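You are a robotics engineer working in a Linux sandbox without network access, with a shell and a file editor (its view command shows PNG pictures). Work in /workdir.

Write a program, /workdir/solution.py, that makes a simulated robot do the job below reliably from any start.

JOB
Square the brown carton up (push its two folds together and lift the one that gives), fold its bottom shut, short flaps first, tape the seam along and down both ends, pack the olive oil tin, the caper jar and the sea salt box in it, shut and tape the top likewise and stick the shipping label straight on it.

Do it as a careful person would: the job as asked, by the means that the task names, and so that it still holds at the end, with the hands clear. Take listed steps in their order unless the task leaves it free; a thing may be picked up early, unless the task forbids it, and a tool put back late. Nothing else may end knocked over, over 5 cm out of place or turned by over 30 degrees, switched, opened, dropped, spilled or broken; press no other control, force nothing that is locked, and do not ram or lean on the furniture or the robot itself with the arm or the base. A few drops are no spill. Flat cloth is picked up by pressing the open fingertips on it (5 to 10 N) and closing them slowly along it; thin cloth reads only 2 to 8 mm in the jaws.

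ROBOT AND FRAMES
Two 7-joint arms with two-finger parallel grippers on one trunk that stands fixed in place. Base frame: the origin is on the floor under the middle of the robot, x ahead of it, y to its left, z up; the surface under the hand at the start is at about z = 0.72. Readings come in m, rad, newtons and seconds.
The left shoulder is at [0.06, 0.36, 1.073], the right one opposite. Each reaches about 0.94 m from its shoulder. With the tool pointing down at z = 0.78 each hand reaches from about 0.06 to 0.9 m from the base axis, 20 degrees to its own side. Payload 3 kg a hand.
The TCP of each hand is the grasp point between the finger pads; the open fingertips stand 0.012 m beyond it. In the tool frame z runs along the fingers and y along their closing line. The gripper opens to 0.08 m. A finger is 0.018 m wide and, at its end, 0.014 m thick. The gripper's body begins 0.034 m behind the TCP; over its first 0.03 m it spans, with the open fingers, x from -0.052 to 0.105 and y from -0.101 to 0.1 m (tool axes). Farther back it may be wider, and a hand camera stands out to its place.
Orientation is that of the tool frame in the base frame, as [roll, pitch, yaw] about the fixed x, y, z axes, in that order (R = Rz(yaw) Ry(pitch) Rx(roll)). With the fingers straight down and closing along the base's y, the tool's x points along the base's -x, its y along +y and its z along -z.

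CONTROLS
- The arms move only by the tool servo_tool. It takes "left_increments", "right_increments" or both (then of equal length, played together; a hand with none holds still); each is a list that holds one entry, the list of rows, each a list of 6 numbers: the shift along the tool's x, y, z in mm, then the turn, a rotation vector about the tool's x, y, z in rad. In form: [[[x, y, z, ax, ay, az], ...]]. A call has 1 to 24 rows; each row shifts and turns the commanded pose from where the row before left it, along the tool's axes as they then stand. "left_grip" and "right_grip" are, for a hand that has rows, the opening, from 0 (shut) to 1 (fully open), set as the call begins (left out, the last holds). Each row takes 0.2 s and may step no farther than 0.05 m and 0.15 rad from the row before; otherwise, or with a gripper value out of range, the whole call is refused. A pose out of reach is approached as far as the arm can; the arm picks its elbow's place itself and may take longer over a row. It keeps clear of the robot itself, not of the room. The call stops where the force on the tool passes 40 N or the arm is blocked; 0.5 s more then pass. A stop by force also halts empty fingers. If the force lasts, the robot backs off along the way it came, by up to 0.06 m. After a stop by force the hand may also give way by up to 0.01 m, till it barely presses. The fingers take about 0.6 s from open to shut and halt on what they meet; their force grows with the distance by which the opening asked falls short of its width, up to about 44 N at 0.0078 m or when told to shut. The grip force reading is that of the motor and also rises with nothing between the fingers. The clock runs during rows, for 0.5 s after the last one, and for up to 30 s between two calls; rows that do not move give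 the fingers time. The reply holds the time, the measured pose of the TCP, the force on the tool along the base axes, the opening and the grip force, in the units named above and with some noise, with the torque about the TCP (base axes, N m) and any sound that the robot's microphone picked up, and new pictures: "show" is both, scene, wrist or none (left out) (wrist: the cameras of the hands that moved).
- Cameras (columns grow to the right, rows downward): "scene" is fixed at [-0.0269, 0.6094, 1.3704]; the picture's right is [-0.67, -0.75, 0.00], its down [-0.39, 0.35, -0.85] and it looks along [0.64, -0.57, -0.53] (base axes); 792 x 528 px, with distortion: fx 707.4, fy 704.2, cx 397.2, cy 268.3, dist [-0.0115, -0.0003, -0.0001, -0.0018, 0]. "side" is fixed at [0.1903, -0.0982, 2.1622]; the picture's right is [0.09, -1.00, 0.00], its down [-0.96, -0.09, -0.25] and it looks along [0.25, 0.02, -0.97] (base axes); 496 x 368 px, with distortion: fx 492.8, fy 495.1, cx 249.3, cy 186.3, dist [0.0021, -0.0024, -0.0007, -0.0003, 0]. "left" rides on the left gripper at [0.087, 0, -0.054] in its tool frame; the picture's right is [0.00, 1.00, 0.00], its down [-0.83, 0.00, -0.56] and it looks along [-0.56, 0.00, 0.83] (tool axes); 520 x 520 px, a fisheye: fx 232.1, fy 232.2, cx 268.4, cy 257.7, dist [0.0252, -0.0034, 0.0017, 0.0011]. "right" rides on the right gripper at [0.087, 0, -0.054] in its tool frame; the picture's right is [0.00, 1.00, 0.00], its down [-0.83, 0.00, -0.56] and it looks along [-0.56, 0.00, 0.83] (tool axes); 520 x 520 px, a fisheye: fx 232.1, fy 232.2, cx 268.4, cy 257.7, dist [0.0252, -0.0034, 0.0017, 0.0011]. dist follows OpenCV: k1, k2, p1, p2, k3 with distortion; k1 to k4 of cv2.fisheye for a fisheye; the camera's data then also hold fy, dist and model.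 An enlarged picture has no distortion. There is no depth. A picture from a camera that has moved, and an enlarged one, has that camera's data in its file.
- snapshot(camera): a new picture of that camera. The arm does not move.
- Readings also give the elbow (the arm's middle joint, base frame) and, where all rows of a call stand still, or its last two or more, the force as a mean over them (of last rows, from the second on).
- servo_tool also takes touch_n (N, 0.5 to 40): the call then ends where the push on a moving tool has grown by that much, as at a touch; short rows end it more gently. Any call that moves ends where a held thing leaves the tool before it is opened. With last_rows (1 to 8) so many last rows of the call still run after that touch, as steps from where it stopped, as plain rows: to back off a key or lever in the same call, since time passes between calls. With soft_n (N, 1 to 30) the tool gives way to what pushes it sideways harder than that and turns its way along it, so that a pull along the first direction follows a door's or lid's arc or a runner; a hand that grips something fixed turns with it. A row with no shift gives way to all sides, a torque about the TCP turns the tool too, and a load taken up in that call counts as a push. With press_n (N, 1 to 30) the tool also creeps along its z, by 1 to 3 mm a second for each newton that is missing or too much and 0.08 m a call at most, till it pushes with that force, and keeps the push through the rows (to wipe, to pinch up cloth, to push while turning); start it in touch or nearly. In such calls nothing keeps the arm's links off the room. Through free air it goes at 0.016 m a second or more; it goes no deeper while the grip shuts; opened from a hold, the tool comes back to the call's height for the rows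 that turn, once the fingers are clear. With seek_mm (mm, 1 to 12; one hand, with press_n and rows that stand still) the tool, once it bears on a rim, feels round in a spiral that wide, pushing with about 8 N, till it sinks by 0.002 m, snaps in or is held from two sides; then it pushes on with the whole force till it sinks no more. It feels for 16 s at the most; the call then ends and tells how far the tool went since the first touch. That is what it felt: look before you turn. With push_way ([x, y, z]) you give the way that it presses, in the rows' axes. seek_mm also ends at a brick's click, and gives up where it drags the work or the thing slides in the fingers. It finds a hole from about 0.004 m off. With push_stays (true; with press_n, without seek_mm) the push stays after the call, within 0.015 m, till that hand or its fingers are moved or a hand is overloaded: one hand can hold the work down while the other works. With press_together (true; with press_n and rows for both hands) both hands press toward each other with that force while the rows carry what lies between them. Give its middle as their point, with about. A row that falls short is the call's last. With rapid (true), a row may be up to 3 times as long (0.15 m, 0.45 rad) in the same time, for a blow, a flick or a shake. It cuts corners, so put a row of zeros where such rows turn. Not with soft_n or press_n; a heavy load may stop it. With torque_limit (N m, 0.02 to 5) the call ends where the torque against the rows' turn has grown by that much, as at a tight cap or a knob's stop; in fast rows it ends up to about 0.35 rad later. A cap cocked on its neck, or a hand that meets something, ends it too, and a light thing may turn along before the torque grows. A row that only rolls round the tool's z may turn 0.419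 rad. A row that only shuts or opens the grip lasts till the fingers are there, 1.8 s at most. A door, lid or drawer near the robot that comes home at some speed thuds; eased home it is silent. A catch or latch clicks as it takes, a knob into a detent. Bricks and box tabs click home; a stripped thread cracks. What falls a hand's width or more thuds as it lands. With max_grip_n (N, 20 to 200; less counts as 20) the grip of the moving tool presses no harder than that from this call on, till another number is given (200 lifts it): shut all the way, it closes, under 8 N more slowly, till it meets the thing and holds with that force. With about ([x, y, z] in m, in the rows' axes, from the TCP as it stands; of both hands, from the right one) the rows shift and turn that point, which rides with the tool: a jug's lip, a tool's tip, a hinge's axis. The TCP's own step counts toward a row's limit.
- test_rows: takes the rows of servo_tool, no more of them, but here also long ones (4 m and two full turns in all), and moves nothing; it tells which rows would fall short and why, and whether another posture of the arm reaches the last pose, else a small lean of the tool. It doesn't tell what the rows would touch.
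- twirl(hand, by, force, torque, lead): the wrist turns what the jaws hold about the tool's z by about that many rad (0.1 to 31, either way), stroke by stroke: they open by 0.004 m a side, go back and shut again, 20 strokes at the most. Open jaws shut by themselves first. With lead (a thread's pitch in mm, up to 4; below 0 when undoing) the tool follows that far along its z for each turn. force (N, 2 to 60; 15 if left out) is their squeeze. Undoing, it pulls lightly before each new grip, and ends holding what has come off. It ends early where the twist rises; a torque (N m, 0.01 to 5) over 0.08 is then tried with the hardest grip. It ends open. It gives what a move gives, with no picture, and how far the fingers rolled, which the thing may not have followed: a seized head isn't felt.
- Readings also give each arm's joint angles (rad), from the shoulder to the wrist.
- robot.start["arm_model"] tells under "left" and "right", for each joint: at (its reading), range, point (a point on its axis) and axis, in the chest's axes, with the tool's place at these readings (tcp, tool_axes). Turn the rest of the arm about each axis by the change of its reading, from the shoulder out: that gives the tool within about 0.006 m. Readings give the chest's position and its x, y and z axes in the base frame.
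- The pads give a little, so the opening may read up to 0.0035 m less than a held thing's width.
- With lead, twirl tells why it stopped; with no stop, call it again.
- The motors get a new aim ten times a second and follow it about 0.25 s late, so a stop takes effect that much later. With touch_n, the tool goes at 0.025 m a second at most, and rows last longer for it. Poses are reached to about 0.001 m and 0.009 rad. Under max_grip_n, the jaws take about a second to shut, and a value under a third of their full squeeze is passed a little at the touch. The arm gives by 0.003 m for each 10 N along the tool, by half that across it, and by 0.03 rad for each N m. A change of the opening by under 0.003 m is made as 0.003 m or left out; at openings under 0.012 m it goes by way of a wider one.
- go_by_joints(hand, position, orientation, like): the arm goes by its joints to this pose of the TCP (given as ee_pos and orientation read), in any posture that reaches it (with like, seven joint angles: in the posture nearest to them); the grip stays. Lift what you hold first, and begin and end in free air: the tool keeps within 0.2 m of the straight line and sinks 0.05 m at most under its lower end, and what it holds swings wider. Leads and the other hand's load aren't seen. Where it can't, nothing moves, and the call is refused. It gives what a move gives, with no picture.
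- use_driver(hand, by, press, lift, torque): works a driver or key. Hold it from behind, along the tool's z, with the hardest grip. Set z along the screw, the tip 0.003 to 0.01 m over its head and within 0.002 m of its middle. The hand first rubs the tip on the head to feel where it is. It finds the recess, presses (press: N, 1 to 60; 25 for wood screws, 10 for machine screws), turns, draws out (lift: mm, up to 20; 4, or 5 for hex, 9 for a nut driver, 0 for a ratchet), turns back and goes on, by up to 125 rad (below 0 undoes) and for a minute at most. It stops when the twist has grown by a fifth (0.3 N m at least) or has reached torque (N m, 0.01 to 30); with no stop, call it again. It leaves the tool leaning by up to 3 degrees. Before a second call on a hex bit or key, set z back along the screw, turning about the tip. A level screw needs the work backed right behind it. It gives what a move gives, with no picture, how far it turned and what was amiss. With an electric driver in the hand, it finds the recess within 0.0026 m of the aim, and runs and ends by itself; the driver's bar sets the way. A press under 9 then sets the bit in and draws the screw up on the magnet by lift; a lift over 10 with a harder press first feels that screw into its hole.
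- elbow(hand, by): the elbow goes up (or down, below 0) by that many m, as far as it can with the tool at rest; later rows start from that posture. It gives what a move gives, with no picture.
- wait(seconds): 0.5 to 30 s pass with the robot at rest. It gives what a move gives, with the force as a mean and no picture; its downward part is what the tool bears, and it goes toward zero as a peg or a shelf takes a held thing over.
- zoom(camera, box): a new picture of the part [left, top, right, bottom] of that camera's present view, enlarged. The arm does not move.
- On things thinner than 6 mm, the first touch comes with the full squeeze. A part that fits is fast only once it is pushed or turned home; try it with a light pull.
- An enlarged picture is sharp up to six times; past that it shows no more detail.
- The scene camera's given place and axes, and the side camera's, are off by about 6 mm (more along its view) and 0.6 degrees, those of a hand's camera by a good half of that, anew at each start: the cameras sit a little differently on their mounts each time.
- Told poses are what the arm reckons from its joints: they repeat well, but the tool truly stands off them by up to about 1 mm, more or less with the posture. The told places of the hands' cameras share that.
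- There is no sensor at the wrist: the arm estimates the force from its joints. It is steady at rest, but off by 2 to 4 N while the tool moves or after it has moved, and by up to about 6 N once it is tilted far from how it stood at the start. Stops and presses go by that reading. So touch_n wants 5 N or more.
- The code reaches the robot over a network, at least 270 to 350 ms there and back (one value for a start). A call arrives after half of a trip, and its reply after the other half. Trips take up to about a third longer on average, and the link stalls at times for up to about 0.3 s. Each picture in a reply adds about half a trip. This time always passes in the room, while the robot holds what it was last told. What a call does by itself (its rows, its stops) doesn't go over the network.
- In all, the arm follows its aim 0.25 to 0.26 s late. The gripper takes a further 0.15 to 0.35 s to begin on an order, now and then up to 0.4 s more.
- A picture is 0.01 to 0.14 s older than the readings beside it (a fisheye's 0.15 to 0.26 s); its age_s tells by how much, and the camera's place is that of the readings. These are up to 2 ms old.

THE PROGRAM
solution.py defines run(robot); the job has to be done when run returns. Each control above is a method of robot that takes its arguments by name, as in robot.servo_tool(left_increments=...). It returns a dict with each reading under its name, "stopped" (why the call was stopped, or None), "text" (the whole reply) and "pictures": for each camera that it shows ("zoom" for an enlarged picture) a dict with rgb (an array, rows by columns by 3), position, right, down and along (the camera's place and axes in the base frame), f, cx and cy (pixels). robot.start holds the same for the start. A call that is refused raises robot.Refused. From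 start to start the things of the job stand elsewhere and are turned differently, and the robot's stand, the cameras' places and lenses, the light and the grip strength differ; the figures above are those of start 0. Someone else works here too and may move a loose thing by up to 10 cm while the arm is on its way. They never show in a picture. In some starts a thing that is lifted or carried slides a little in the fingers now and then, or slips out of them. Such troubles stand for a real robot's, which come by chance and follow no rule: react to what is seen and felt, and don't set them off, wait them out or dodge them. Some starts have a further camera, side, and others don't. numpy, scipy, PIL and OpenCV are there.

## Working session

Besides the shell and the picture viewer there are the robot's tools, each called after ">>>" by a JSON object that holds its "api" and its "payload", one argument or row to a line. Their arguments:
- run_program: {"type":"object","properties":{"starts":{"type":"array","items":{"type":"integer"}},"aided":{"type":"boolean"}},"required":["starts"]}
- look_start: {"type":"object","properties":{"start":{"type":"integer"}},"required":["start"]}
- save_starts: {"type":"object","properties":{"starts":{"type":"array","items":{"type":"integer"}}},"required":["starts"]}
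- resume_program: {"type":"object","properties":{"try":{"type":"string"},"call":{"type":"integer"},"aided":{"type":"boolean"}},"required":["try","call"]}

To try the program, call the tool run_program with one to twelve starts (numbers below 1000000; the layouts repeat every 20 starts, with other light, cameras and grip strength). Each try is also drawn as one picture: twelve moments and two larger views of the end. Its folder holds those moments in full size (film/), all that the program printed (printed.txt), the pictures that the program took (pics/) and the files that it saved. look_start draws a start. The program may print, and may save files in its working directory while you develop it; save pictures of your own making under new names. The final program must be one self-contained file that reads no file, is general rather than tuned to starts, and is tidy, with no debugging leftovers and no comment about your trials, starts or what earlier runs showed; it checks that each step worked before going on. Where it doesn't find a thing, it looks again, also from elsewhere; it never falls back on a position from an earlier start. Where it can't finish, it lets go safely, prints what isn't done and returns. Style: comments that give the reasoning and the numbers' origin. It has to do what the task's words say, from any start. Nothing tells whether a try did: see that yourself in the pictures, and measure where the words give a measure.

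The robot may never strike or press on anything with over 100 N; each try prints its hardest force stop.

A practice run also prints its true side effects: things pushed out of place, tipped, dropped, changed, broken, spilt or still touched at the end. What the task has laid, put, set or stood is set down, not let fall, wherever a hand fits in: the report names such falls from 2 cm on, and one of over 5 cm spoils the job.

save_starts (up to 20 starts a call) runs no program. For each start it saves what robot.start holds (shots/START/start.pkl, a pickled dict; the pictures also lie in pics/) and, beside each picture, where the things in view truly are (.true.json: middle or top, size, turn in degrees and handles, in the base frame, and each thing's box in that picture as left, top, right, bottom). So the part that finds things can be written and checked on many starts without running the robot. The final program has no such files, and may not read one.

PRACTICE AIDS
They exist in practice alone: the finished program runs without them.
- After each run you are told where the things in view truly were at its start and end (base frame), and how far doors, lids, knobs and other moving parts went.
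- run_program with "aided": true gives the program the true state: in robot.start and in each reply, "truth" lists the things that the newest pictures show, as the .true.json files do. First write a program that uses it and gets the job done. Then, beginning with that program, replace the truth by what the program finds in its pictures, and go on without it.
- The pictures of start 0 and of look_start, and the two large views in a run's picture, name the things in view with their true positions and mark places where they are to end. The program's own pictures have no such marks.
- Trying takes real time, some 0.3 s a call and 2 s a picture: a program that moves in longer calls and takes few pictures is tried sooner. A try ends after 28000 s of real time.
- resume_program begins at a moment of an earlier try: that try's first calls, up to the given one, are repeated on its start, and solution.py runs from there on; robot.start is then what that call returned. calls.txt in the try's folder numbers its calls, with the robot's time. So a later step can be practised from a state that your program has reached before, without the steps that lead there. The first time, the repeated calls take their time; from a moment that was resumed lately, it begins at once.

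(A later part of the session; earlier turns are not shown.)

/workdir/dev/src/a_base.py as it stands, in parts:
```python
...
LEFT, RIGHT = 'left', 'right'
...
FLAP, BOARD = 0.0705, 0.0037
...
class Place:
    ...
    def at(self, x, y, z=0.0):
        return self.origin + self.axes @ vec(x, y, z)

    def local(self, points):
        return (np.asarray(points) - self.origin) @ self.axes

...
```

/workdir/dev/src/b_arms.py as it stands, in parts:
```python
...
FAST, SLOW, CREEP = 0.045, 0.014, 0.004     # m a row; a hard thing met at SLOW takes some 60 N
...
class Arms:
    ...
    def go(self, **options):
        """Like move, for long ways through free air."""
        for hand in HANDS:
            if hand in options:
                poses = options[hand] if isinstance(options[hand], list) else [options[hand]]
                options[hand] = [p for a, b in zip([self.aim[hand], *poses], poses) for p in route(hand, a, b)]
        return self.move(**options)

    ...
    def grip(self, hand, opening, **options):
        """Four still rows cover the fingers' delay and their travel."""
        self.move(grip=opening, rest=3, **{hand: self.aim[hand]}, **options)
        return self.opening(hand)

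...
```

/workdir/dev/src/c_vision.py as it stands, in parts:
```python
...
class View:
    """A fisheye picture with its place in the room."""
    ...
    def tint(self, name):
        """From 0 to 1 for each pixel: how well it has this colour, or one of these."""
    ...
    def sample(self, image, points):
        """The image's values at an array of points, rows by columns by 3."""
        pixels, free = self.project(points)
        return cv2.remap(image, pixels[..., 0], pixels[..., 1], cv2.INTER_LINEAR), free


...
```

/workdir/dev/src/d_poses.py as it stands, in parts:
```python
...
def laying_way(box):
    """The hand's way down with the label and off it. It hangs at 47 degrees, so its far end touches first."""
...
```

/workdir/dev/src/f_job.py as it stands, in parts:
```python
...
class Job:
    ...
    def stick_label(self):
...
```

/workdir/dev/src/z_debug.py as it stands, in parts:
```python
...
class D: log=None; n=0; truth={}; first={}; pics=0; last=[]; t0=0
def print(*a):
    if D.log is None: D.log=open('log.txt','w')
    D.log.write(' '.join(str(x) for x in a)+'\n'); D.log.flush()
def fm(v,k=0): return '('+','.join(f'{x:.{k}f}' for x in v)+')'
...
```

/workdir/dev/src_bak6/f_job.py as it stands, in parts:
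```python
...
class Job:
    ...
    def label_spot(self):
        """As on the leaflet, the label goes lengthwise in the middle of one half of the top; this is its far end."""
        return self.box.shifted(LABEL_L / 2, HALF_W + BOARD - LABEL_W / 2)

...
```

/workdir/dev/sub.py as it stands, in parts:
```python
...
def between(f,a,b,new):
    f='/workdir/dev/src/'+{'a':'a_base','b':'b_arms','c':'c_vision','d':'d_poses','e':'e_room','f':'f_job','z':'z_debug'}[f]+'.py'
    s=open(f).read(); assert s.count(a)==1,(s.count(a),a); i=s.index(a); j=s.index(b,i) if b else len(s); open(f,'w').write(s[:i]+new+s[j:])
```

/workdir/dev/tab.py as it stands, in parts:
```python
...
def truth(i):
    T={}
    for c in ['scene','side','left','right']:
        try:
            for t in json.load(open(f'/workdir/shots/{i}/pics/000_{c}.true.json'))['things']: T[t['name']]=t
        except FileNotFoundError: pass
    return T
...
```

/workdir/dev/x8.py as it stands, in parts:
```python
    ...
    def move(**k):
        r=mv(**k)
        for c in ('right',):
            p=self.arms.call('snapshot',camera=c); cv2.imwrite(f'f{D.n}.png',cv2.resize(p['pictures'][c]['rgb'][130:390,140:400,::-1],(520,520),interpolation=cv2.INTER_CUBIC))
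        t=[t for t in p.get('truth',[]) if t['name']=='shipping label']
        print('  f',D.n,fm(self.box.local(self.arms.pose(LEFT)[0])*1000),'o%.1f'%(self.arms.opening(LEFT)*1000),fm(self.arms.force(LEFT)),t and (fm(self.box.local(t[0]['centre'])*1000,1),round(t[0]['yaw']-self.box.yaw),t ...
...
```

```bash
cd /workdir/dev; cat > /tmp/e.py <<'E'
from sub import *
between('f','    def lay_label(self):','    def stick_label(self):','''    def label_lies(self):
        """Whether the label's far 35 mm, which the left camera sees past the fingers, hide the card under them."""
        view, spot = self.view(LEFT), label_spot(self.box)
        points = np.array([[spot.at(x, y, BOARD) for y in np.linspace(-0.025, 0.025, 11)] for x in np.linspace(-0.035, -0.005, 7)])
        card, free = view.sample(view.tint(('card', 'tape')), points)
        return card[free].sum() <= 0.6 * free.sum()

    def lay_label(self):
        """Lay the label down and back off it. If it has curled under or clings to the finger, it is laid once more."""
        arms = self.arms
        down_way, off_way = laying_way(self.box)
        arms.go(left=down_way[0], step=0.02, turn=0.07, rest=3)
        for last in (False, True):
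            arms.move(left=down_way[1:], step=CREEP, turn=0.04, rest=2)
            if last or self.label_lies():
                arms.grip(LEFT, 0.012)
                arms.move(left=off_way[0], step=0.003, rest=2)
                if last or self.label_lies():
                    break
                arms.grip(LEFT, 0)
            arms.move(left=down_way[::-1], step=CREEP, turn=0.04, rest=5)
        arms.move(left=off_way[1:], step=0.01)

''')
E
cat sub.py; PYTHONPATH=.:$PYTHONPATH python /tmp/e.py; sed -n 863,892p src/f_job.py
cat >> src/z_debug.py <<'E'
_lies=Job.label_lies
def label_lies(self):
    o=View.sample
    def s(v,*a):
        c,f=o(v,*a); print('  lies',v.name,'%.2f of %d'%(c[f].mean(),f.sum())); return c,f
    View.sample=s
    try: return _lies(self)
    finally: View.sample=o
Job.label_lies=label_lies
E
cat > x10.py <<'E'
_l=Job.label_lies
def lies(self):
    D.k=getattr(D,'k',0)+1; r=_l(self); t=D.truth.get('shipping label'); print('   true',t and (fm(self.box.local(t['centre'])*1000,1),t['tilt'],t.get('foot_top_z')))
    return r and D.k!=1
Job.label_lies=lies
E
./B 090_start129 15 x10.py
```

```text
def sub(f,a,b,n=1):
    f='/workdir/dev/src/'+{'a':'a_base','b':'b_arms','c':'c_vision','d':'d_poses','e':'e_room','f':'f_job','z':'z_debug'}[f]+'.py'
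    s=open(f).read(); assert a in s,(f,a); assert n==0 or s.count(a)==1,(s.count(a),a); open(f,'w').write(s.replace(a,b))
def between(f,a,b,new):
    f='/workdir/dev/src/'+{'a':'a_base','b':'b_arms','c':'c_vision','d':'d_poses','e':'e_room','f':'f_job','z':'z_debug'}[f]+'.py'
    s=open(f).read(); assert s.count(a)==1,(s.count(a),a); i=s.index(a); j=s.index(b,i) if b else len(s); open(f,'w').write(s[:i]+new+s[j:])
        arms.move(left=pull, step=0.005)

    def label_lies(self):
        """Whether the label's far 35 mm, which the left camera sees past the fingers, hide the card under them."""
        view, spot = self.view(LEFT), label_spot(self.box)
        points = np.array([[spot.at(x, y, BOARD) for y in np.linspace(-0.025, 0.025, 11)] for x in np.linspace(-0.035, -0.005, 7)])
        card, free = view.sample(view.tint(('card', 'tape')), points)
        return card[free].sum() <= 0.6 * free.sum()

    def lay_label(self):
        """Lay the label down and back off it. If it has curled under or clings to the finger, it is laid once more."""
        arms = self.arms
        down_way, off_way = laying_way(self.box)
        arms.go(left=down_way[0], step=0.02, turn=0.07, rest=3)
        for last in (False, True):
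            arms.move(left=down_way[1:], step=CREEP, turn=0.04, rest=2)
            if last or self.label_lies():
                arms.grip(LEFT, 0.012)
                arms.move(left=off_way[0], step=0.003, rest=2)
                if last or self.label_lies():
                    break
                arms.grip(LEFT, 0)
            arms.move(left=down_way[::-1], step=CREEP, turn=0.04, rest=5)
        arms.move(left=off_way[1:], step=0.01)

    def stick_label(self):
        arms = self.arms
        # On a second try the label may be between the fingers or on the carton already.
        if arms.opening(LEFT) > 0.003 and not self.label_on_top():
            self.take_label()
resume 090_start129 call 536
```

>>> {"api": "resume_program", "payload": {
  "try": "090_start129",
  "call": 558,
  "aided": true
}}

```text
start 129: the program ran to its end; ended at 1403 s after 61 calls; force stops 0; side effects: none; picture: runs/097_start129/film.png
truly, at the start (base frame, m): brown carton middle [0.468, -0.225, 0.722], turned -90.0 degrees; olive oil tin middle [0.466, 0.073, 0.74], turned -25.0 degrees; brown carton inside top [0.423, -0.225, 0.793], turned -90.0 degrees; caper jar middle [0.403, -0.058, 0.753], turned 127.0 degrees; sea salt box middle [0.663, 0.035, 0.74], turned 92.0 degrees; shipping label middle [0.693, -0.145, 0.795], turned -90.0 degrees; green lid middle [0.463, 0.165, 0.732], turned -90.0 degrees; blue lid middle [0.548, 0.165, 0.732], turned -90.0 degrees; oregano pot middle [0.463, 0.24, 0.743], turned -90.0 degrees; salt pot middle [0.548, 0.24, 0.743], turned -90.0 degrees; oil cruet middle [0.633, 0.24, 0.767], turned -90.0 degrees; yellow stopper middle [0.633, 0.165, 0.733], turned -90.0 degrees; black lid middle [0.378,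 0.165, 0.732], turned -90.0 degrees; pepper pot middle [0.378, 0.24, 0.743], turned -90.0 degrees; brown carton back wall middle [0.468, -0.365, 0.731], turned to 178.0 degrees (shut 90.0, open 0.0); brown carton back bottom flap middle [0.382, -0.365, 0.731], turned to 0.0 degrees (shut 90.0, open 0.0)
truly, at the end (base frame, m): brown carton middle [0.419, -0.219, 0.772], turned -16.0 degrees; shipping label middle [0.431, -0.263, 0.825], turned -106.0 degrees; brown carton front top flap middle [0.409, -0.253, 0.823], turned to 90.2 degrees (shut 90.0, open 0.0); brown carton left top flap middle [0.332, -0.268, 0.819], turned to 89.9 degrees (shut 90.0, open 0.0); brown carton right top flap middle [0.468, -0.308, 0.819], turned to 89.9 degrees (shut 90.0, open 0.0); brown carton back top flap middle [0.391, -0.323, 0.823], turned to 90.2 degrees (shut 90.0, open 0.0); brown carton right wall middle [0.503, -0.318, 0.772], turned to 89.1 degrees (shut 90.0, open 0.0); brown carton left wall middle [0.297, -0.259, 0.772], turned to 89.1 degrees (shut 90.0, open 0.0); brown carton back wall middle [0.381, -0.358, 0.772], turned to 90.9 degrees (shut 90.0, open 0.0); red tape gun middle [0.502, -0.572, 0.749], turned 11.0 degrees; brown carton back bottom flap middle [0.391, -0.323, 0.722], turned to 90.0 degrees (shut 90.0, open 0.0)
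truly, parts that move: brown carton back wall turns from 90 (shut) to 0 (open) degrees: 178 at the start, 90.9 to 178 on the way, 90.9 at the end; brown carton back bottom flap turns from 90 (shut) to 0 (open) degrees: 0 at the start, 0 to 90 on the way, 90 at the end; brown carton left top flap turns from 90 (shut) to 0 (open) degrees: 90 at the start, 89.9 to 90 on the way, 89.9 at the end; brown carton right top flap turns from 90 (shut) to 0 (open) degrees: 90 at the start, 89.9 to 90 on the way, 89.9 at the end; brown carton left wall turns from 90 (shut) to 0 (open) degrees: 89.1 at the start, 89.1 to 89.1 on the way, 89.1 at the end; brown carton right wall turns from 90 (shut) to 0 (open) degrees: 89.1 at the start, 89.1 to 89.1 on the way, 89.1 at the end; brown carton front top flap turns from 90 (shut) to 0 (open) degrees: 90.3 at the start, 90.2 to 90.3 on the way, 90.2 at the end; brown carton back top flap turns from 90 (shut) to 0 (open) degrees: 90.3 at the start, 90.2 to 90.3 on the way, 90.2 at the end
```

```bash
cd /workdir/dev; grep -v "moved " ../runs/097_start129/log.txt | cut -c1-150
```

```text
[15] sticking the label on #537 t1265
  #542 see (447,-210,44.2) d(-0,-1) (0,90,90,90,90) a0.78 e(-0.3,-0.2,0.3)max1.9 dyaw0.2 ktf=90 ftf=90 ltf=90 lw=89 rtf=90
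  find_label bel None 
  label None true (221.1,-124.8,-27.8) -44 tilt 0
  plan_labelling (423,-296,-15.8)  0.6s
  hover v545l (-0.3,0.4) 0.1 a0.72 b0.05
  #555 see (421,-295,-16.1) d(-2,1) (-1,90,90,90,90) a0.85 e(0.0,0.6,0.3)max0.9 dyaw-0.1 ktf=90 ftf=90 ltf=90 lw=89 rtf=90
  plan_labelling (421,-295,-16.1)  0.0s
  find_label bel (693,-145,-0.2) e(-0.1,0.4,-0.2)
  lies v572l 0.00 of 77
   true ('(8.0,33.4,17.1)', 0, [0.824, 0.856])
  #597 see (400,-288,-16.0) d(-21,7) (-1,90,90,90,90) a0.77 e(0.2,0.3,0.3)max0.7 dyaw-0.0 ktf=90 ftf=90 ltf=90 lw=89 rtf=90
  label ('(21.4,33.8)', 0.1) true (22.6,32.7,2.1) 0 tilt 0
DONE t1402
```

```bash
cd /workdir/dev; ./B 081_start124 5 last=6
```

```text
resume 081_start124 call 86
```

>>> {"api": "resume_program", "payload": {
  "try": "081_start124",
  "call": 86,
  "aided": true
}}

```text
start 124: the program ran to its end; ended at 405 s after 72 calls; force stops 0; side effects: none; picture: runs/098_start124/film.png
truly, at the start (base frame, m): brown carton middle [0.552, -0.034, 0.722], turned -95.0 degrees; olive oil tin middle [0.421, 0.143, 0.74], turned -178.0 degrees; brown carton inside top [0.508, -0.03, 0.793], turned -95.0 degrees; caper jar middle [0.358, 0.236, 0.753], turned 135.0 degrees; sea salt box middle [0.583, 0.157, 0.74], turned -43.0 degrees; shipping label middle [0.704, 0.076, 0.795], turned -69.0 degrees; brown carton back wall middle [0.54, -0.173, 0.731], turned to 178.0 degrees (shut 90.0, open 0.0); brown carton back bottom flap middle [0.454, -0.165, 0.731], turned to 0.0 degrees (shut 90.0, open 0.0); brown carton front bottom flap middle [0.466, -0.026, 0.722], turned to 0.0 degrees (shut 90.0, open 0.0); brown carton left wall middle [0.556, 0.001, 0.728], turned to 2.0 degrees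 (shut 90.0, open 0.0); brown carton left bottom flap middle [0.473, 0.009, 0.728], turned to 0.0 degrees (shut 90.0, open 0.0); brown carton right wall middle [0.537, -0.208, 0.724], turned to 2.0 degrees (shut 90.0, open 0.0); brown carton right bottom flap middle [0.455, -0.2, 0.724], turned to -0.0 degrees (shut 90.0, open 0.0); brown carton back top flap middle [0.626, -0.181, 0.731], turned to 0.0 degrees (shut 90.0, open 0.0); brown carton front top flap middle [0.638, -0.041, 0.722], turned to 0.0 degrees (shut 90.0, open 0.0); brown carton left top flap middle [0.638, -0.006, 0.728], turned to 0.0 degrees (shut 90.0, open 0.0)
truly, at the end (base frame, m): brown carton middle [0.405, -0.093, 0.841], turned -138.0 degrees; olive oil tin middle [0.421, 0.143, 0.74], turned -178.0 degrees; brown carton inside top [0.454, -0.146, 0.886], turned -138.0 degrees; caper jar middle [0.358, 0.236, 0.753], turned 135.0 degrees; sea salt box middle [0.583, 0.157, 0.74], turned -43.0 degrees; shipping label middle [0.704, 0.076, 0.795], turned -69.0 degrees; brown carton right bottom flap middle [0.4, -0.195, 0.888], turned to 90.0 degrees (shut 90.0, open 0.0); brown carton left bottom flap middle [0.505, -0.099, 0.888], turned to 90.0 degrees (shut 90.0, open 0.0); brown carton right wall middle [0.373, -0.219, 0.841], turned to 88.6 degrees (shut 90.0, open 0.0); brown carton left wall middle [0.532, -0.075, 0.841], turned to 88.6 degrees (shut 90.0, open 0.0); brown carton back bottom flap middle [0.475, -0.175, 0.892], turned to 90.3 degrees (shut 90.0, open 0.0); brown carton front bottom flap middle [0.429, -0.119, 0.892], turned to 90.3 degrees (shut 90.0, open 0.0); brown carton back wall middle [0.499, -0.201, 0.841], turned to 91.4 degrees (shut 90.0, open 0.0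); brown carton right top flap middle [0.373, -0.218, 0.759], turned to -0.0 degrees (shut 90.0, open 0.0); brown carton left top flap middle [0.532, -0.075, 0.759], turned to 0.0 degrees (shut 90.0, open 0.0); brown carton front top flap middle [0.406, -0.093, 0.755], turned to 1.8 degrees (shut 90.0, open 0.0)
truly, parts that move: brown carton back wall turns from 90 (shut) to 0 (open) degrees: 178 at the start, 81.1 to 178 on the way, 91.4 at the end; brown carton back bottom flap turns from 90 (shut) to 0 (open) degrees: 0 at the start, -1.4 to 90.3 on the way, 90.3 at the end; brown carton front bottom flap turns from 90 (shut) to 0 (open) degrees: 0 at the start, 0 to 90.3 on the way, 90.3 at the end; brown carton left wall turns from 90 (shut) to 0 (open) degrees: 2 at the start, 2 to 98.9 on the way, 88.6 at the end; brown carton left bottom flap turns from 90 (shut) to 0 (open) degrees: 0 at the start, 0 to 146.2 on the way, 90 at the end; brown carton right wall turns from 90 (shut) to 0 (open) degrees: 2 at the start, 2 to 98.9 on the way, 88.6 at the end; brown carton right bottom flap turns from 90 (shut) to 0 (open) degrees: -0 at the start, -0 to 138.6 on the way, 90 at the end; brown carton back top flap turns from 90 (shut) to 0 (open) degrees: 0 at the start, -1.9 to 1.5 on the way, 1.5 at the end
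```

```bash
cd /workdir/dev; grep -v "moved " ../runs/098_start124/log.txt | cut -c1-170; sed -n 575,842p src/f_job.py
```

```text
[5] shutting and taping the bottom #87 t213
  hover v091l (0.4,-0.1) -0.2 a0.79 b0.01
  #106 see (451,-144,42.0) d(2,-8) (2,90,90,90,90) a0.78 e(-0.1,1.1,0.0)max1.9 dyaw-0.0 kbf=90 fbf=90 ftf=4 lbf=90 lw=89 rbf=90
  find_gun gun (512,-390,6.8) e(1.6,0.1,0.8)
  refit v112r (511,-390,6.9) e(1.1,-0.2,0.9) a0.71 d1.4
  refit v114r (511,-390,6.9) e(1.5,-0.3,0.9) a0.63 d1.4
  gun lifted handle (-15.9,0.1,-0.4) centre (84.8,17.2,-0.9) ff20 o22.1
  #140 servo heard: snap
  gun after handle (-13.9,0.0,-0.6) centre (86.2,17.1,-0.9) ff20 o22.1
  #158 see (453,-147,42.3) d(2,-3) (2,90,90,90,90) a0.64 e(1.1,-0.4,0.0)max1.5 dyaw0.3 kbf=90 fbf=90 lbf=90 lw=89 rbf=90
  tape (1.000,0.068,0.066) v157l
DONE t404
            arms.move(**{hand: [*(short_press(box, s, bend, 0.003) for bend in range(deepest, 45, -8)), short_press(box, s, 45, 0.1)]})
        self.expect('upright', box, [0, 52, -2, 58, -2])
        self.see_carton()
        if min(self.shape[1], self.shape[3]) < 35:
            raise Trouble('the short flaps did not fold')

    def fold_long(self):
        """Shut the long flaps over the short ones; ends with the left hand holding both down."""
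        arms, box = self.arms, self.box
        bends = (0, *range(2, 39, 2))
        arms.go(right=moved(long_press(box, -1, 0, 0.1), -box.y * 0.14), grip=0.06)
        # The long flaps jam on short ones that are not level, so the left hand holds those down at first.
        held = bool(max(self.shape[2], self.shape[4]) < 25)
        self.hover(OPEN, left=hold_short(box, 0.12, 0.01, 18))
        if held:
            arms.move(left=hold_short(box, 0.055, 0.01, 18), step=0.02)
            arms.move(left=[hold_short(box, 0.006, 0.008, 18), hold_short(box, 0.004, -0.005, 18), hold_short(box, 0, -0.005, 5),
                            hold_short(box, -0.006)], step=0.005, turn=0.05)
        arms.move(right=[moved(long_press(box, -1, 0, 0.02), -box.y * 0.05), long_press(box, -1, 0, 0.015)])
        arms.move(right=[long_press(box, -1, bend) for bend in bends], step=0.003)
        arms.move(left=[hold_short(box, 0.07)] * held + [moved(hold_short(box, 0.12), box.y * 0.04)], step=0.02)
        arms.move(left=long_press(box, 1, 0, 0.012), grip=0.06)
        arms.move(left=[long_press(box, 1, bend) for bend in bends], step=0.003)
        arms.both(lambda s, bend: long_press(box, s, bend), range(41, 93, 3), rest=2)
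        hold = hold_long(box, -0.008)

        def letting_go(s):
            return [*(long_press(box, s, bend, 0.004) for bend in range(85, 34, -8)), moved(long_press(box, s, 35, 0.03), box.y * s * 0.03)]
        if self.posture == 'upended':
            # The empty carton stays put only if the hold comes down evenly on both flaps.
            arms.move(left=letting_go(1), right=letting_go(-1))
            arms.go(left=hold_long(box, 0.14), right=moved(arms.aim[RIGHT], Z * 0.1 - box.y * 0.1), grip=OPEN)
            arms.move(left=hold_long(box, 0.06), step=0.02)
            arms.move(left=hold, step=0.005, rest=2)
        else:
            # The top's short flaps would push the long ones open again, so the right hand keeps its flap down meanwhile.
            arms.move(right=moved(long_press(box, -1, 92), box.axes @ vec(0.045, -0.012, 0)), step=0.008)
            arms.move(left=letting_go(1))
            arms.go(left=backed(hold, 0.12), grip=OPEN)
            arms.move(left=backed(hold, 0.03), step=0.01)
            arms.move(left=hold, step=CREEP, rest=2)
            arms.move(right=[backed(arms.aim[RIGHT], 0.05), raised(backed(arms.aim[RIGHT], 0.08), 0.12)], step=0.02)
        # Shut flaps push back with 10 to 20 N; one that is stuck on the other's edge stands 20 mm higher.
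        if arms.force(LEFT)[2] > 25:
            raise Trouble('the long flaps jam')
        self.expect(self.posture, box, SHUT)
        self.see_carton([RIGHT])

    # ------------------------------------------------------------ tape and label

    def gun_handy(self, gun):
        """Whether the gun lies so that it can be taken while the left hand holds the flaps: about as well as at its home."""
        home = self.gun_home
        room, room_at_home = (fetching_room(self.clouds, place, self.box) for place in (gun, home))
        reach, reach_at_home = (stretch(RIGHT, holding((place.origin, place.axes), GUN_GRASP)) for place in (gun, home))
        return (gun.apart(home) < 0.11 and abs(wrap(gun.yaw - home.yaw)) < 20
                and room > min(0.01, room_at_home - 0.008) and reach > min(0.24, reach_at_home - 0.008))

    def see_stray_gun(self, near):
        on_table = self.room.on_table
        return self.seek('tape gun', lambda views: find_gun(views, on_table) or find_overturned_gun(views, on_table), RIGHT, near)

    def drag_gun(self, gun):
        """By its roll, which is 0.11 m across and so takes the open hand's fingers."""
        flip = vec(1, -1 if overturned(gun) else 1, 1)
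        x, y, _ = GUN_ROLL * flip
        self.drag(RIGHT, gun.shifted(x, y).level(TABLE + 0.056), 0.07, (dots(GUN_BODY) - GUN_ROLL) * flip + Z * GUN_Z, GUN_PARTS,
                  lambda roll: tail_cost(self.room, roll.shifted(-x, -y).level(gun.origin[2]), self.carton_solid()))

    def fetch_gun(self):
        """Bring back a gun that has slipped and lies anywhere, even upside down.

        Lifted by its handle's end in a light grip, it swings down between the fingers and can be laid on either side.
        """
        arms, room, carton = self.arms, self.room, self.carton_solid()
        arms.park(LEFT)
        gun, view = self.see_stray_gun(self.gun_home.at(0.12, 0))
        if overturned(gun) or not self.gun_handy(gun) or gun.apart(self.gun_home) > 0.04:
            for _ in range(2):
                if tail_cost(room, gun, carton) > 12:
                    self.drag_gun(gun)
                    gun, view = self.see_stray_gun(arms.aim[RIGHT][0])
            if tail_cost(room, gun, carton) > 12:
                raise Trouble('the hand does not fit at the tape gun')
            laying = gun_laying(self.gun_home)
            arms.ease(RIGHT, raised(gun_tail(gun), 0.3))
            arms.move(right=raised(gun_tail(gun), 0.09), grip=0.04, rest=2)
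            grip = gun_tail(refit(overturned_gun if overturned(gun) else gun_model, gun, 'red', view, self.view(RIGHT)) or gun)
            arms.move(right=raised(grip, 0.04), step=0.02)
            arms.move(right=grip, step=CREEP, touch_n=8)
            self.put_back = lambda: self.set_down(RIGHT)
            arms.grip(RIGHT, 0, max_grip_n=20)
            # Its nose hangs 0.09 m over the table, or higher where the carton is in the way.
            ends = np.array([grip[0], laying[0][0]])
            height = CLEAR + 0.17 * (gap(np.linspace(*ends, 20) * (1, 1, 0) + Z * TABLE, carton) < 0.08)
            arms.move(right=raised(grip, 0.3), step=0.012)
            arms.go(right=[(vec(*pose[0][:2], height), down(yaw_of(RIGHT, pose[1]))) for pose in (grip, laying[0])], step=0.02, turn=0.1)
            arms.move(right=[raised(laying[0], 0.04), *laying], step=0.012, turn=0.1, rest=1)
            self.put_back = None
            arms.grip(RIGHT, 0.04, max_grip_n=200)
            gun, _ = self.seek('tape gun', lambda views: find_gun(views, room.on_table), RIGHT, self.gun_home.at(0.08, 0))
        room.gun, self.gun_astray = gun, False

    def take_gun(self):
        """The left hand holds the flaps meanwhile, so this step looks after its own second tries."""
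        arms, room = self.arms, self.room
        self.gun_astray, home = True, None
        for _ in range(TRIES):
            gun, view = self.seek('tape gun', lambda views: find_gun(views, room.on_table), RIGHT, room.gun.at(0.08, 0), True)
            if not self.gun_handy(gun):
                raise Trouble('the tape gun lies awkwardly')
            room.gun = gun
            arms.go(right=self.over_gun(0.2), grip=0.04)
            # Someone may move it while the hand is on its way, so the last look is from 15 mm over its roll.
            for height in (0.11, 0.055):
                arms.move(right=self.over_gun(height), step=0.02, rest=2)
                place = refit(gun_model, room.gun, 'red', view, self.view(RIGHT))
                if not place:
                    break
                room.gun = place
            if not place or arms.move(right=self.over_gun(0.008), step=CREEP, touch_n=8)['stopped']:
                continue
            arms.move(right=self.over_gun(0), step=CREEP)
            # It goes back to where it was first taken from, wherever a slip has left it meanwhile.
            self.gun_home = home = home or room.gun
            self.put_back = self.put_gun
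            try:
                arms.grip(RIGHT, 0)
                arms.move(right=self.over_gun(0.04, True), step=0.008)
                self.check_gun()
                arms.move(right=[self.over_gun(height, True) for height in (0.1, 0.2, 0.3)], step=0.025)
                self.check_gun()
                room.gun = home
                return
            except Trouble as trouble:
                print(f'taking the tape gun: {trouble}')
                self.put_gun()
                self.gun_astray = True
        raise Trouble('the tape gun does not stay between the fingers')

    def over_gun(self, height, full=False):
        """The hand over the gun's grip. Where that folds the elbow too far, a full hand is farther out and an empty one leans less."""
        gun = self.room.gun
        grip = holding((gun.origin, gun.axes), GUN_GRASP)
        pose = raised(grip, height)
        while stretch(RIGHT, pose) < min(0.26, stretch(RIGHT, grip)):
            pose = moved(pose, gun.x * 0.003) if full else (pose[0], rot(gun.y, 1) @ pose[1])
        return pose

    def check_gun(self):
        """Its handle is 22 mm thick; a gun that is twisted in the jaws forces them apart."""
        if not 0.018 < self.arms.opening(RIGHT) < 0.0255 or not gun_seated(self.view(RIGHT), self.arms.pose(RIGHT)):
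            raise Trouble('the tape gun has slipped')

    def put_gun(self):
        arms = self.arms
        if arms.opening(RIGHT) > 0.018:
            if arms.aim[RIGHT][0][2] > GUN_Z + 0.12:
                arms.rise(RIGHT)
                arms.go(right=self.over_gun(0.36, True), step=0.03, turn=0.1)
                arms.move(right=[self.over_gun(height, True) for height in (0.2, 0.12)], step=0.03)
            arms.move(right=self.over_gun(0.06, True), step=SLOW)
            arms.move(right=self.over_gun(0.001, True), step=0.005, touch_n=10)
            self.gun_astray = arms.opening(RIGHT) < 0.018
        self.put_back = None
        arms.grip(RIGHT, 0.04)
        if arms.aim[RIGHT][0][2] < GUN_Z + 0.06:
            arms.move(right=[self.over_gun(height) for height in (0.06, 0.11, 0.2)], step=0.03)
        arms.rise(RIGHT)

    def roll_tape(self):
        """One strip: up the far end, along the seam and down the near end.

        The tape sticks under about 4 N. A push on an end wall twists the long gun and forces the jaws
        apart, by 5 degrees in the weakest grip. So such a grip aims deeper, and leans the gun to shorten the lever.
        """
        arms, box, r = self.arms, self.box, ROLLER_R
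        strength, short = arms.reading['right_finger_force'], 0.0
        give, far = np.interp(strength, [21, 36], [0.007, 0]), far_lean(self.room, box) if strength < 26 else -25

        def gun(x, z, lean):
            return holding(gun_at(box, x, z, lean), moved(GUN_GRASP, X * short))
        arms.go(right=[moved(gun(0.06, 0.11, -10), -box.y * 0.1), gun(END + 0.01, 0.07, -12), gun(END + r + 0.012, 0.02, -18)],
                step=0.03, turn=0.1)
        self.check_gun()
        arms.move(right=gun(END + r + 0.012, -0.04, -25), step=0.02)
        weight = arms.force(RIGHT)[2]
        arms.move(right=gun(END + r - 0.009, -0.04, far), step=0.003, turn=0.03, rest=2)
        arms.heard = ''
        # The roller clears the step at the ends of the flaps: pushed ahead of the hand, it would jam there.
        arms.move(right=[gun(END + r - 0.009 - give, -0.004, far), gun(END + r - 0.006 - give, 0.006, far + 1),
                         gun(END + 0.004 - give / 3, r + 0.005, -20), gun(END - 0.012, r + 0.005, -12),
                         gun(END - 0.018, r - 0.004, -10)], step=0.005, rest=2)
        # These 4 mm make 10 to 18 N, unless the gun was gripped nearer to its nose than it seemed.
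        while arms.force(RIGHT)[2] - weight < 7 and short < 0.009:
            short += 0.002
            arms.move(right=gun(END - 0.018, r - 0.004, -10), rest=2)
        arms.move(right=gun(0.05, r - 0.004, -5), step=0.005)
        if 'rip' not in arms.heard:
            raise Trouble('the tape did not come off the roll')
        # The first 55 mm of tape hold the flaps, so the left hand can make way.
        arms.move(left=hold_long(box, 0.04), step=0.01)
        arms.go(left=making_way(box))
        arms.move(left=hold_side(box, -0.008), step=0.003, rest=2)
        arms.move(right=[gun(-0.04, r - 0.004, 15), gun(0.01 - END, r - 0.004, 30)], step=0.008)
        # On the near end the gun leans far over, which keeps its blade off the tape and halves the twist.
        wall = -END - r
        arms.move(right=[gun(wall + r / 2, r - 0.005, 40), gun(wall - 0.004, 0.002, 54), gun(wall - 0.005, -0.006, 72),
                         gun(wall + 0.004 + give / 3, -0.008, 72), gun(wall + 0.004 + give * 0.7, -0.05, 72)],
                  step=0.0035, turn=0.08, rest=2)
        # Leaning back brings the blade onto the tape; failing that, it tears as the gun leaves.
        arms.heard = ''
        for lean in (48, 43, 39, 36):
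            arms.move(right=gun(wall + 0.0055 + give * 1.3, -0.05, lean), step=0.006, turn=0.05, rest=2)
            if 'snap' in arms.heard:
                break
        arms.move(right=gun(-END - 0.03, -0.05, lean), step=CREEP)
        arms.move(right=[gun(-END - 0.04, 0.05, 30), moved(gun(-END, 0.08, 0), -box.y * 0.2)], step=0.03, turn=0.1)
        arms.move(left=hold_side(box, 0.05), step=0.02)

    def tape_fault(self):
        """What is wrong with the tape on the shut flaps, if anything."""
        arms = self.arms
        for hand in HANDS:
            arms.ease(hand, vantage(self.box.at(SIDE[hand] * 0.09, 0), self.box.yaw + 135 - 90 * SIDE[hand], 0.11, 0.16, 20))
        views = self.see_carton(views=[self.view(hand) for hand in HANDS])
        seam, *legs = tape_cover(self.box, views)
        if seam < 0.85 or min(legs) < 0.03:
            return f'the tape covers {seam:.0%} of the seam and runs {min(legs) * 1000:.0f} mm down one end'
        return None

    def shut_and_tape(self):
        arms = self.arms
        # On a second try the tape may be on already, and only the gun astray.
        shut = min(self.shape[2], self.shape[4]) > 80
        if shut and not self.tape_fault():
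            try:
                self.fetch_gun()
            except Trouble as trouble:
                if self.posture == 'upended':
                    raise
                print(f'The tape gun is not back in its place: {trouble}')
                self.let_go()
            return
        if self.gun_astray:
            self.fetch_gun()
        self.return_to(self.station if self.posture == 'upended' else self.packing_place)
        box = self.box
        holds = hold_long(box, 0.1), hold_long(box, 0), *making_way(box)
        if not shut:
            arms.ready(*(hold_short(box, z, 0.01, 18) for z in (0.12, 0)), *(hold_short(box, z) for z in (0, 0.12)),
                       *(long_press(box, 1, bend) for bend in (0, 38, 92, 38)), *holds)
            self.fold_long()
        else:
            arms.park(RIGHT)
            arms.ready(*holds)
            arms.go(left=holds[0], grip=OPEN)
            arms.move(left=hold_long(box, 0.02), step=0.02)
            arms.move(left=hold_long(box, -0.008), step=CREEP, rest=2)
        self.take_gun()
        self.roll_tape()
        arms.park(LEFT)
        self.put_gun()
        fault = self.tape_fault()
        if fault or self.gun_astray:
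            raise Trouble(fault or 'the tape gun was lost on its way back')

    def label_on_top(self):
```

```bash
cd /workdir/dev; cp -r src src_bak10; ./B
```

```text
(no output)
```

>>> {"api": "run_program", "payload": {
  "starts": [140,143,144,145,146,147,148,149,150,151,153,155],
  "aided": true
}}

```text
start 140: the program ran to its end; ended at 1131 s after 472 calls; force stops 0; side effects: none; picture: runs/099_start140/film.png
truly, at the start (base frame, m): brown carton middle [0.5, -0.024, 0.722], turned -61.0 degrees; olive oil tin middle [0.42, 0.186, 0.74], turned -87.0 degrees; brown carton inside top [0.461, -0.046, 0.793], turned -61.0 degrees; caper jar middle [0.762, 0.175, 0.753], turned -163.0 degrees; sea salt box middle [0.631, 0.162, 0.74], turned 100.0 degrees; shipping label middle [0.782, 0.058, 0.795], turned -89.0 degrees; blue lid middle [0.598, 0.365, 0.732], turned -90.0 degrees; green lid middle [0.513, 0.365, 0.732], turned -90.0 degrees; yellow stopper middle [0.683, 0.365, 0.733], turned -90.0 degrees; salt pot middle [0.598, 0.44, 0.743], turned -90.0 degrees; oregano pot middle [0.513, 0.44, 0.743], turned -90.0 degrees; oil cruet middle [0.683, 0.44, 0.767], turned -90.0 degrees; black lid middle [0.428, 0.365, 0.732], turned -90.0 degrees; pepper pot middle [0.428, 0.44, 0.743], turned -90.0 degrees; brown carton back wall middle [0.568, -0.146, 0.731], turned to 178.0 degrees (shut 90.0, open 0.0); brown carton back top flap middle [0.643, -0.104, 0.731], turned to 0.0 degrees (shut 90.0, open 0.0)
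truly, at the end (base frame, m): brown carton middle [0.419, -0.077, 0.772], turned 25.0 degrees; olive oil tin middle [0.468, -0.13, 0.746], turned -156.0 degrees; brown carton inside top [0.449, -0.142, 0.728], turned 25.0 degrees; caper jar middle [0.386, -0.176, 0.76], turned 146.0 degrees; sea salt box middle [0.452, -0.138, 0.785], turned 24.0 degrees; shipping label middle [0.435, -0.109, 0.825], turned -65.0 degrees; brown carton back top flap middle [0.466, -0.174, 0.823], turned to 90.2 degrees (shut 90.0, open 0.0); brown carton front top flap middle [0.434, -0.109, 0.823], turned to 90.2 degrees (shut 90.0, open 0.0); brown carton right top flap middle [0.514, -0.112, 0.819], turned to 89.9 degrees (shut 90.0, open 0.0); brown carton left top flap middle [0.385, -0.171, 0.819], turned to 89.9 degrees (shut 90.0, open 0.0); brown carton back wall middle [0.48, -0.207, 0.772], turned to 90.8 degrees (shut 90.0, open 0.0); brown carton right wall middle [0.547, -0.097, 0.772], turned to 89.2 degrees (shut 90.0, open 0.0); brown carton left wall middle [0.353, -0.187, 0.772], turned to 89.2 degrees (shut 90.0, open 0.0); red tape gun middle [0.554, -0.354, 0.749], turned 10.0 degrees; brown carton back bottom flap middle [0.466, -0.174, 0.722], turned to 90.0 degrees (shut 90.0, open 0.0); brown carton front bottom flap middle [0.434, -0.109, 0.722], turned to 90.0 degrees (shut 90.0, open 0.0)
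truly, parts that move: brown carton back wall turns from 90 (shut) to 0 (open) degrees: 178 at the start, 81 to 178 on the way, 90.8 at the end; brown carton back top flap turns from 90 (shut) to 0 (open) degrees: 0 at the start, -138.9 to 90.3 on the way, 90.2 at the end; brown carton left wall turns from 90 (shut) to 0 (open) degrees: 2 at the start, 2 to 99 on the way, 89.2 at the end; brown carton left bottom flap turns from 90 (shut) to 0 (open) degrees: 0 at the start, 0 to 140.5 on the way, 89.7 at the end; brown carton left top flap turns from 90 (shut) to 0 (open) degrees: 0 at the start, -3 to 108 on the way, 89.9 at the end; brown carton front bottom flap turns from 90 (shut) to 0 (open) degrees: 0 at the start, 0 to 90.3 on the way, 90 at the end; brown carton front top flap turns from 90 (shut) to 0 (open) degrees: 0 at the start, -142.7 to 90.3 on the way, 90.2 at the end; brown carton back bottom flap turns from 90 (shut) to 0 (open) degrees: 0 at the start, -1.4 to 90.4 on the way, 90 at the end

start 143: the program ran to its end; ended at 1268 s after 530 calls; force stops 0; side effects: none; picture: runs/099_start143/film.png
truly, at the start (base frame, m): brown carton middle [0.482, -0.206, 0.722], turned -63.0 degrees; olive oil tin middle [0.469, 0.109, 0.74], turned 25.0 degrees; brown carton inside top [0.442, -0.226, 0.793], turned -63.0 degrees; caper jar middle [0.479, -0.016, 0.753], turned 133.0 degrees; sea salt box middle [0.794, 0.011, 0.74], turned -42.0 degrees; shipping label middle [0.729, -0.117, 0.795], turned -98.0 degrees; brown carton back bottom flap middle [0.468, -0.369, 0.731], turned to 0.0 degrees (shut 90.0, open 0.0); brown carton back wall middle [0.545, -0.33, 0.731], turned to 178.0 degrees (shut 90.0, open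 0.0); brown carton front bottom flap middle [0.405, -0.245, 0.722], turned to 0.0 degrees (shut 90.0, open 0.0); brown carton left bottom flap middle [0.392, -0.212, 0.728], turned to 0.0 degrees (shut 90.0, open 0.0); brown carton left wall middle [0.466, -0.174, 0.728], turned to 2.0 degrees (shut 90.0, open 0.0); brown carton back top flap middle [0.622, -0.291, 0.731], turned to 0.0 degrees (shut 90.0, open 0.0); brown carton front top flap middle [0.558, -0.166, 0.722], turned to 0.0 degrees (shut 90.0, open 0.0); oil cruet middle [0.683, 0.29, 0.767], turned -90.0 degrees; red tape gun middle [0.603, -0.51, 0.749], turned 12.0 degrees; brown carton left top flap middle [0.539, -0.137, 0.728], turned to 0.0 degrees (shut 90.0, open 0.0)
truly, at the end (base frame, m): brown carton middle [0.457, -0.193, 0.772], turned 1.0 degrees; olive oil tin middle [0.482, -0.263, 0.746], turned 179.0 degrees; brown carton inside top [0.459, -0.264, 0.728], turned 1.0 degrees; caper jar middle [0.389, -0.267, 0.76], turned 57.0 degrees; sea salt box middle [0.464, -0.26, 0.786], turned -180.0 degrees; shipping label middle [0.458, -0.229, 0.825], turned -89.0 degrees; brown carton front top flap middle [0.458, -0.228, 0.823], turned to 90.2 degrees (shut 90.0, open 0.0); brown carton back top flap middle [0.461, -0.301, 0.823], turned to 90.2 degrees (shut 90.0, open 0.0); brown carton left top flap middle [0.388, -0.265, 0.819], turned to 89.9 degrees (shut 90.0, open 0.0); brown carton right top flap middle [0.531, -0.264, 0.819], turned to 89.9 degrees (shut 90.0, open 0.0); brown carton back wall middle [0.461, -0.336, 0.772], turned to 90.7 degrees (shut 90.0, open 0.0); brown carton left wall middle [0.353, -0.266, 0.772], turned to 89.3 degrees (shut 90.0, open 0.0); brown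 carton right wall middle [0.566, -0.263, 0.772], turned to 89.3 degrees (shut 90.0, open 0.0); brown carton left bottom flap middle [0.388, -0.265, 0.725], turned to 89.7 degrees (shut 90.0, open 0.0); brown carton front bottom flap middle [0.458, -0.228, 0.722], turned to 90.0 degrees (shut 90.0, open 0.0); brown carton back bottom flap middle [0.461, -0.301, 0.722], turned to 90.0 degrees (shut 90.0, open 0.0)
truly, parts that move: brown carton back bottom flap turns from 90 (shut) to 0 (open) degrees: 0 at the start, -1.4 to 90.4 on the way, 90 at the end; brown carton back wall turns from 90 (shut) to 0 (open) degrees: 178 at the start, 81.2 to 178 on the way, 90.7 at the end; brown carton front bottom flap turns from 90 (shut) to 0 (open) degrees: 0 at the start, -0.5 to 90.4 on the way, 90 at the end; brown carton left bottom flap turns from 90 (shut) to 0 (open) degrees: 0 at the start, 0 to 139.9 on the way, 89.7 at the end; brown carton left wall turns from 90 (shut) to 0 (open) degrees: 2 at the start, 2 to 98.8 on the way, 89.3 at the end; brown carton back top flap turns from 90 (shut) to 0 (open) degrees: 0 at the start, -137.6 to 90.3 on the way, 90.2 at the end; brown carton front top flap turns from 90 (shut) to 0 (open) degrees: 0 at the start, -144.5 to 90.3 on the way, 90.2 at the end; brown carton left top flap turns from 90 (shut) to 0 (open) degrees: 0 at the start, -3.7 to 107.2 on the way, 89.9 at the end

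start 144: the program ran to its end; ended at 1181 s after 494 calls; force stops 0; side effects: none; picture: runs/099_start144/film.png
truly, at the start (base frame, m): brown carton middle [0.552, -0.034, 0.722], turned -95.0 degrees; olive oil tin middle [0.421, 0.143, 0.74], turned -178.0 degrees; brown carton inside top [0.508, -0.03, 0.793], turned -95.0 degrees; caper jar middle [0.358, 0.236, 0.753], turned 135.0 degrees; sea salt box middle [0.583, 0.157, 0.74], turned -43.0 degrees; shipping label middle [0.704, 0.076, 0.795], turned -69.0 degrees; brown carton back wall middle [0.54, -0.173, 0.731], turned to 178.0 degrees (shut 90.0, open 0.0); brown carton back bottom flap middle [0.454, -0.165, 0.731], turned to 0.0 degrees (shut 90.0, open 0.0); yellow stopper middle [0.633, 0.365, 0.733], turned -90.0 degrees; brown carton back top flap middle [0.626, -0.181, 0.731], turned to 0.0 degrees (shut 90.0, open 0.0); blue lid middle [0.548, 0.365, 0.732], turned -90.0 degrees; oil cruet middle [0.633, 0.44, 0.767], turned -90.0 degrees; salt pot middle [0.548, 0.44, 0.743], turned -90.0 degrees; green lid middle [0.463, 0.365, 0.732], turned -90.0 degrees; red tape gun middle [0.594, -0.363, 0.749], turned 6.0 degrees; brown carton front bottom flap middle [0.466, -0.026, 0.722], turned to 0.0 degrees (shut 90.0, open 0.0)
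truly, at the end (base frame, m): brown carton middle [0.423, -0.094, 0.772], turned 7.0 degrees; olive oil tin middle [0.461, -0.162, 0.747], turned 8.0 degrees; brown carton inside top [0.432, -0.166, 0.728], turned 7.0 degrees; caper jar middle [0.363, -0.173, 0.76], turned 72.0 degrees; sea salt box middle [0.439, -0.165, 0.787], turned -173.0 degrees; shipping label middle [0.431, -0.129, 0.825], turned -83.0 degrees; brown carton front top flap middle [0.428, -0.13, 0.823], turned to 89.9 degrees (shut 90.0, open 0.0); brown carton back top flap middle [0.439, -0.201, 0.823], turned to 89.9 degrees (shut 90.0, open 0.0); brown carton left top flap middle [0.363, -0.174, 0.819], turned to 89.7 degrees (shut 90.0, open 0.0); brown carton right top flap middle [0.504, -0.157, 0.819], turned to 89.7 degrees (shut 90.0, open 0.0); brown carton back wall middle [0.443, -0.237, 0.772], turned to 91.0 degrees (shut 90.0, open 0.0); brown carton left wall middle [0.327, -0.179, 0.772], turned to 89.0 degrees (shut 90.0, open 0.0); brown carton right wall middle [0.539, -0.153, 0.772], turned to 89.0 degrees (shut 90.0, open 0.0); red tape gun middle [0.597, -0.359, 0.749], turned 8.0 degrees; brown carton front bottom flap middle [0.428, -0.13, 0.722], turned to 90.0 degrees (shut 90.0, open 0.0); brown carton back bottom flap middle [0.439, -0.201, 0.722], turned to 90.0 degrees (shut 90.0, open 0.0)
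truly, parts that move: brown carton back wall turns from 90 (shut) to 0 (open) degrees: 178 at the start, 81 to 178 on the way, 91 at the end; brown carton back bottom flap turns from 90 (shut) to 0 (open) degrees: 0 at the start, -1.4 to 90.3 on the way, 90 at the end; brown carton back top flap turns from 90 (shut) to 0 (open) degrees: 0 at the start, -139.5 to 90.3 on the way, 89.9 at the end; brown carton front bottom flap turns from 90 (shut) to 0 (open) degrees: 0 at the start, -0.1 to 90.4 on the way, 90 at the end; brown carton left bottom flap turns from 90 (shut) to 0 (open) degrees: 0 at the start, 0 to 137.8 on the way, 89.7 at the end; brown carton left wall turns from 90 (shut) to 0 (open) degrees: 2 at the start, 2 to 99 on the way, 89 at the end; brown carton left top flap turns from 90 (shut) to 0 (open) degrees: 0 at the start, -3.1 to 105.3 on the way, 89.7 at the end; brown carton front top flap turns from 90 (shut) to 0 (open) degrees: 0 at the start, -144.1 to 90.3 on the way, 89.9 at the end

start 145: the program ran to its end; ended at 1097 s after 472 calls; force stops 0; side effects: none; picture: runs/099_start145/film.png
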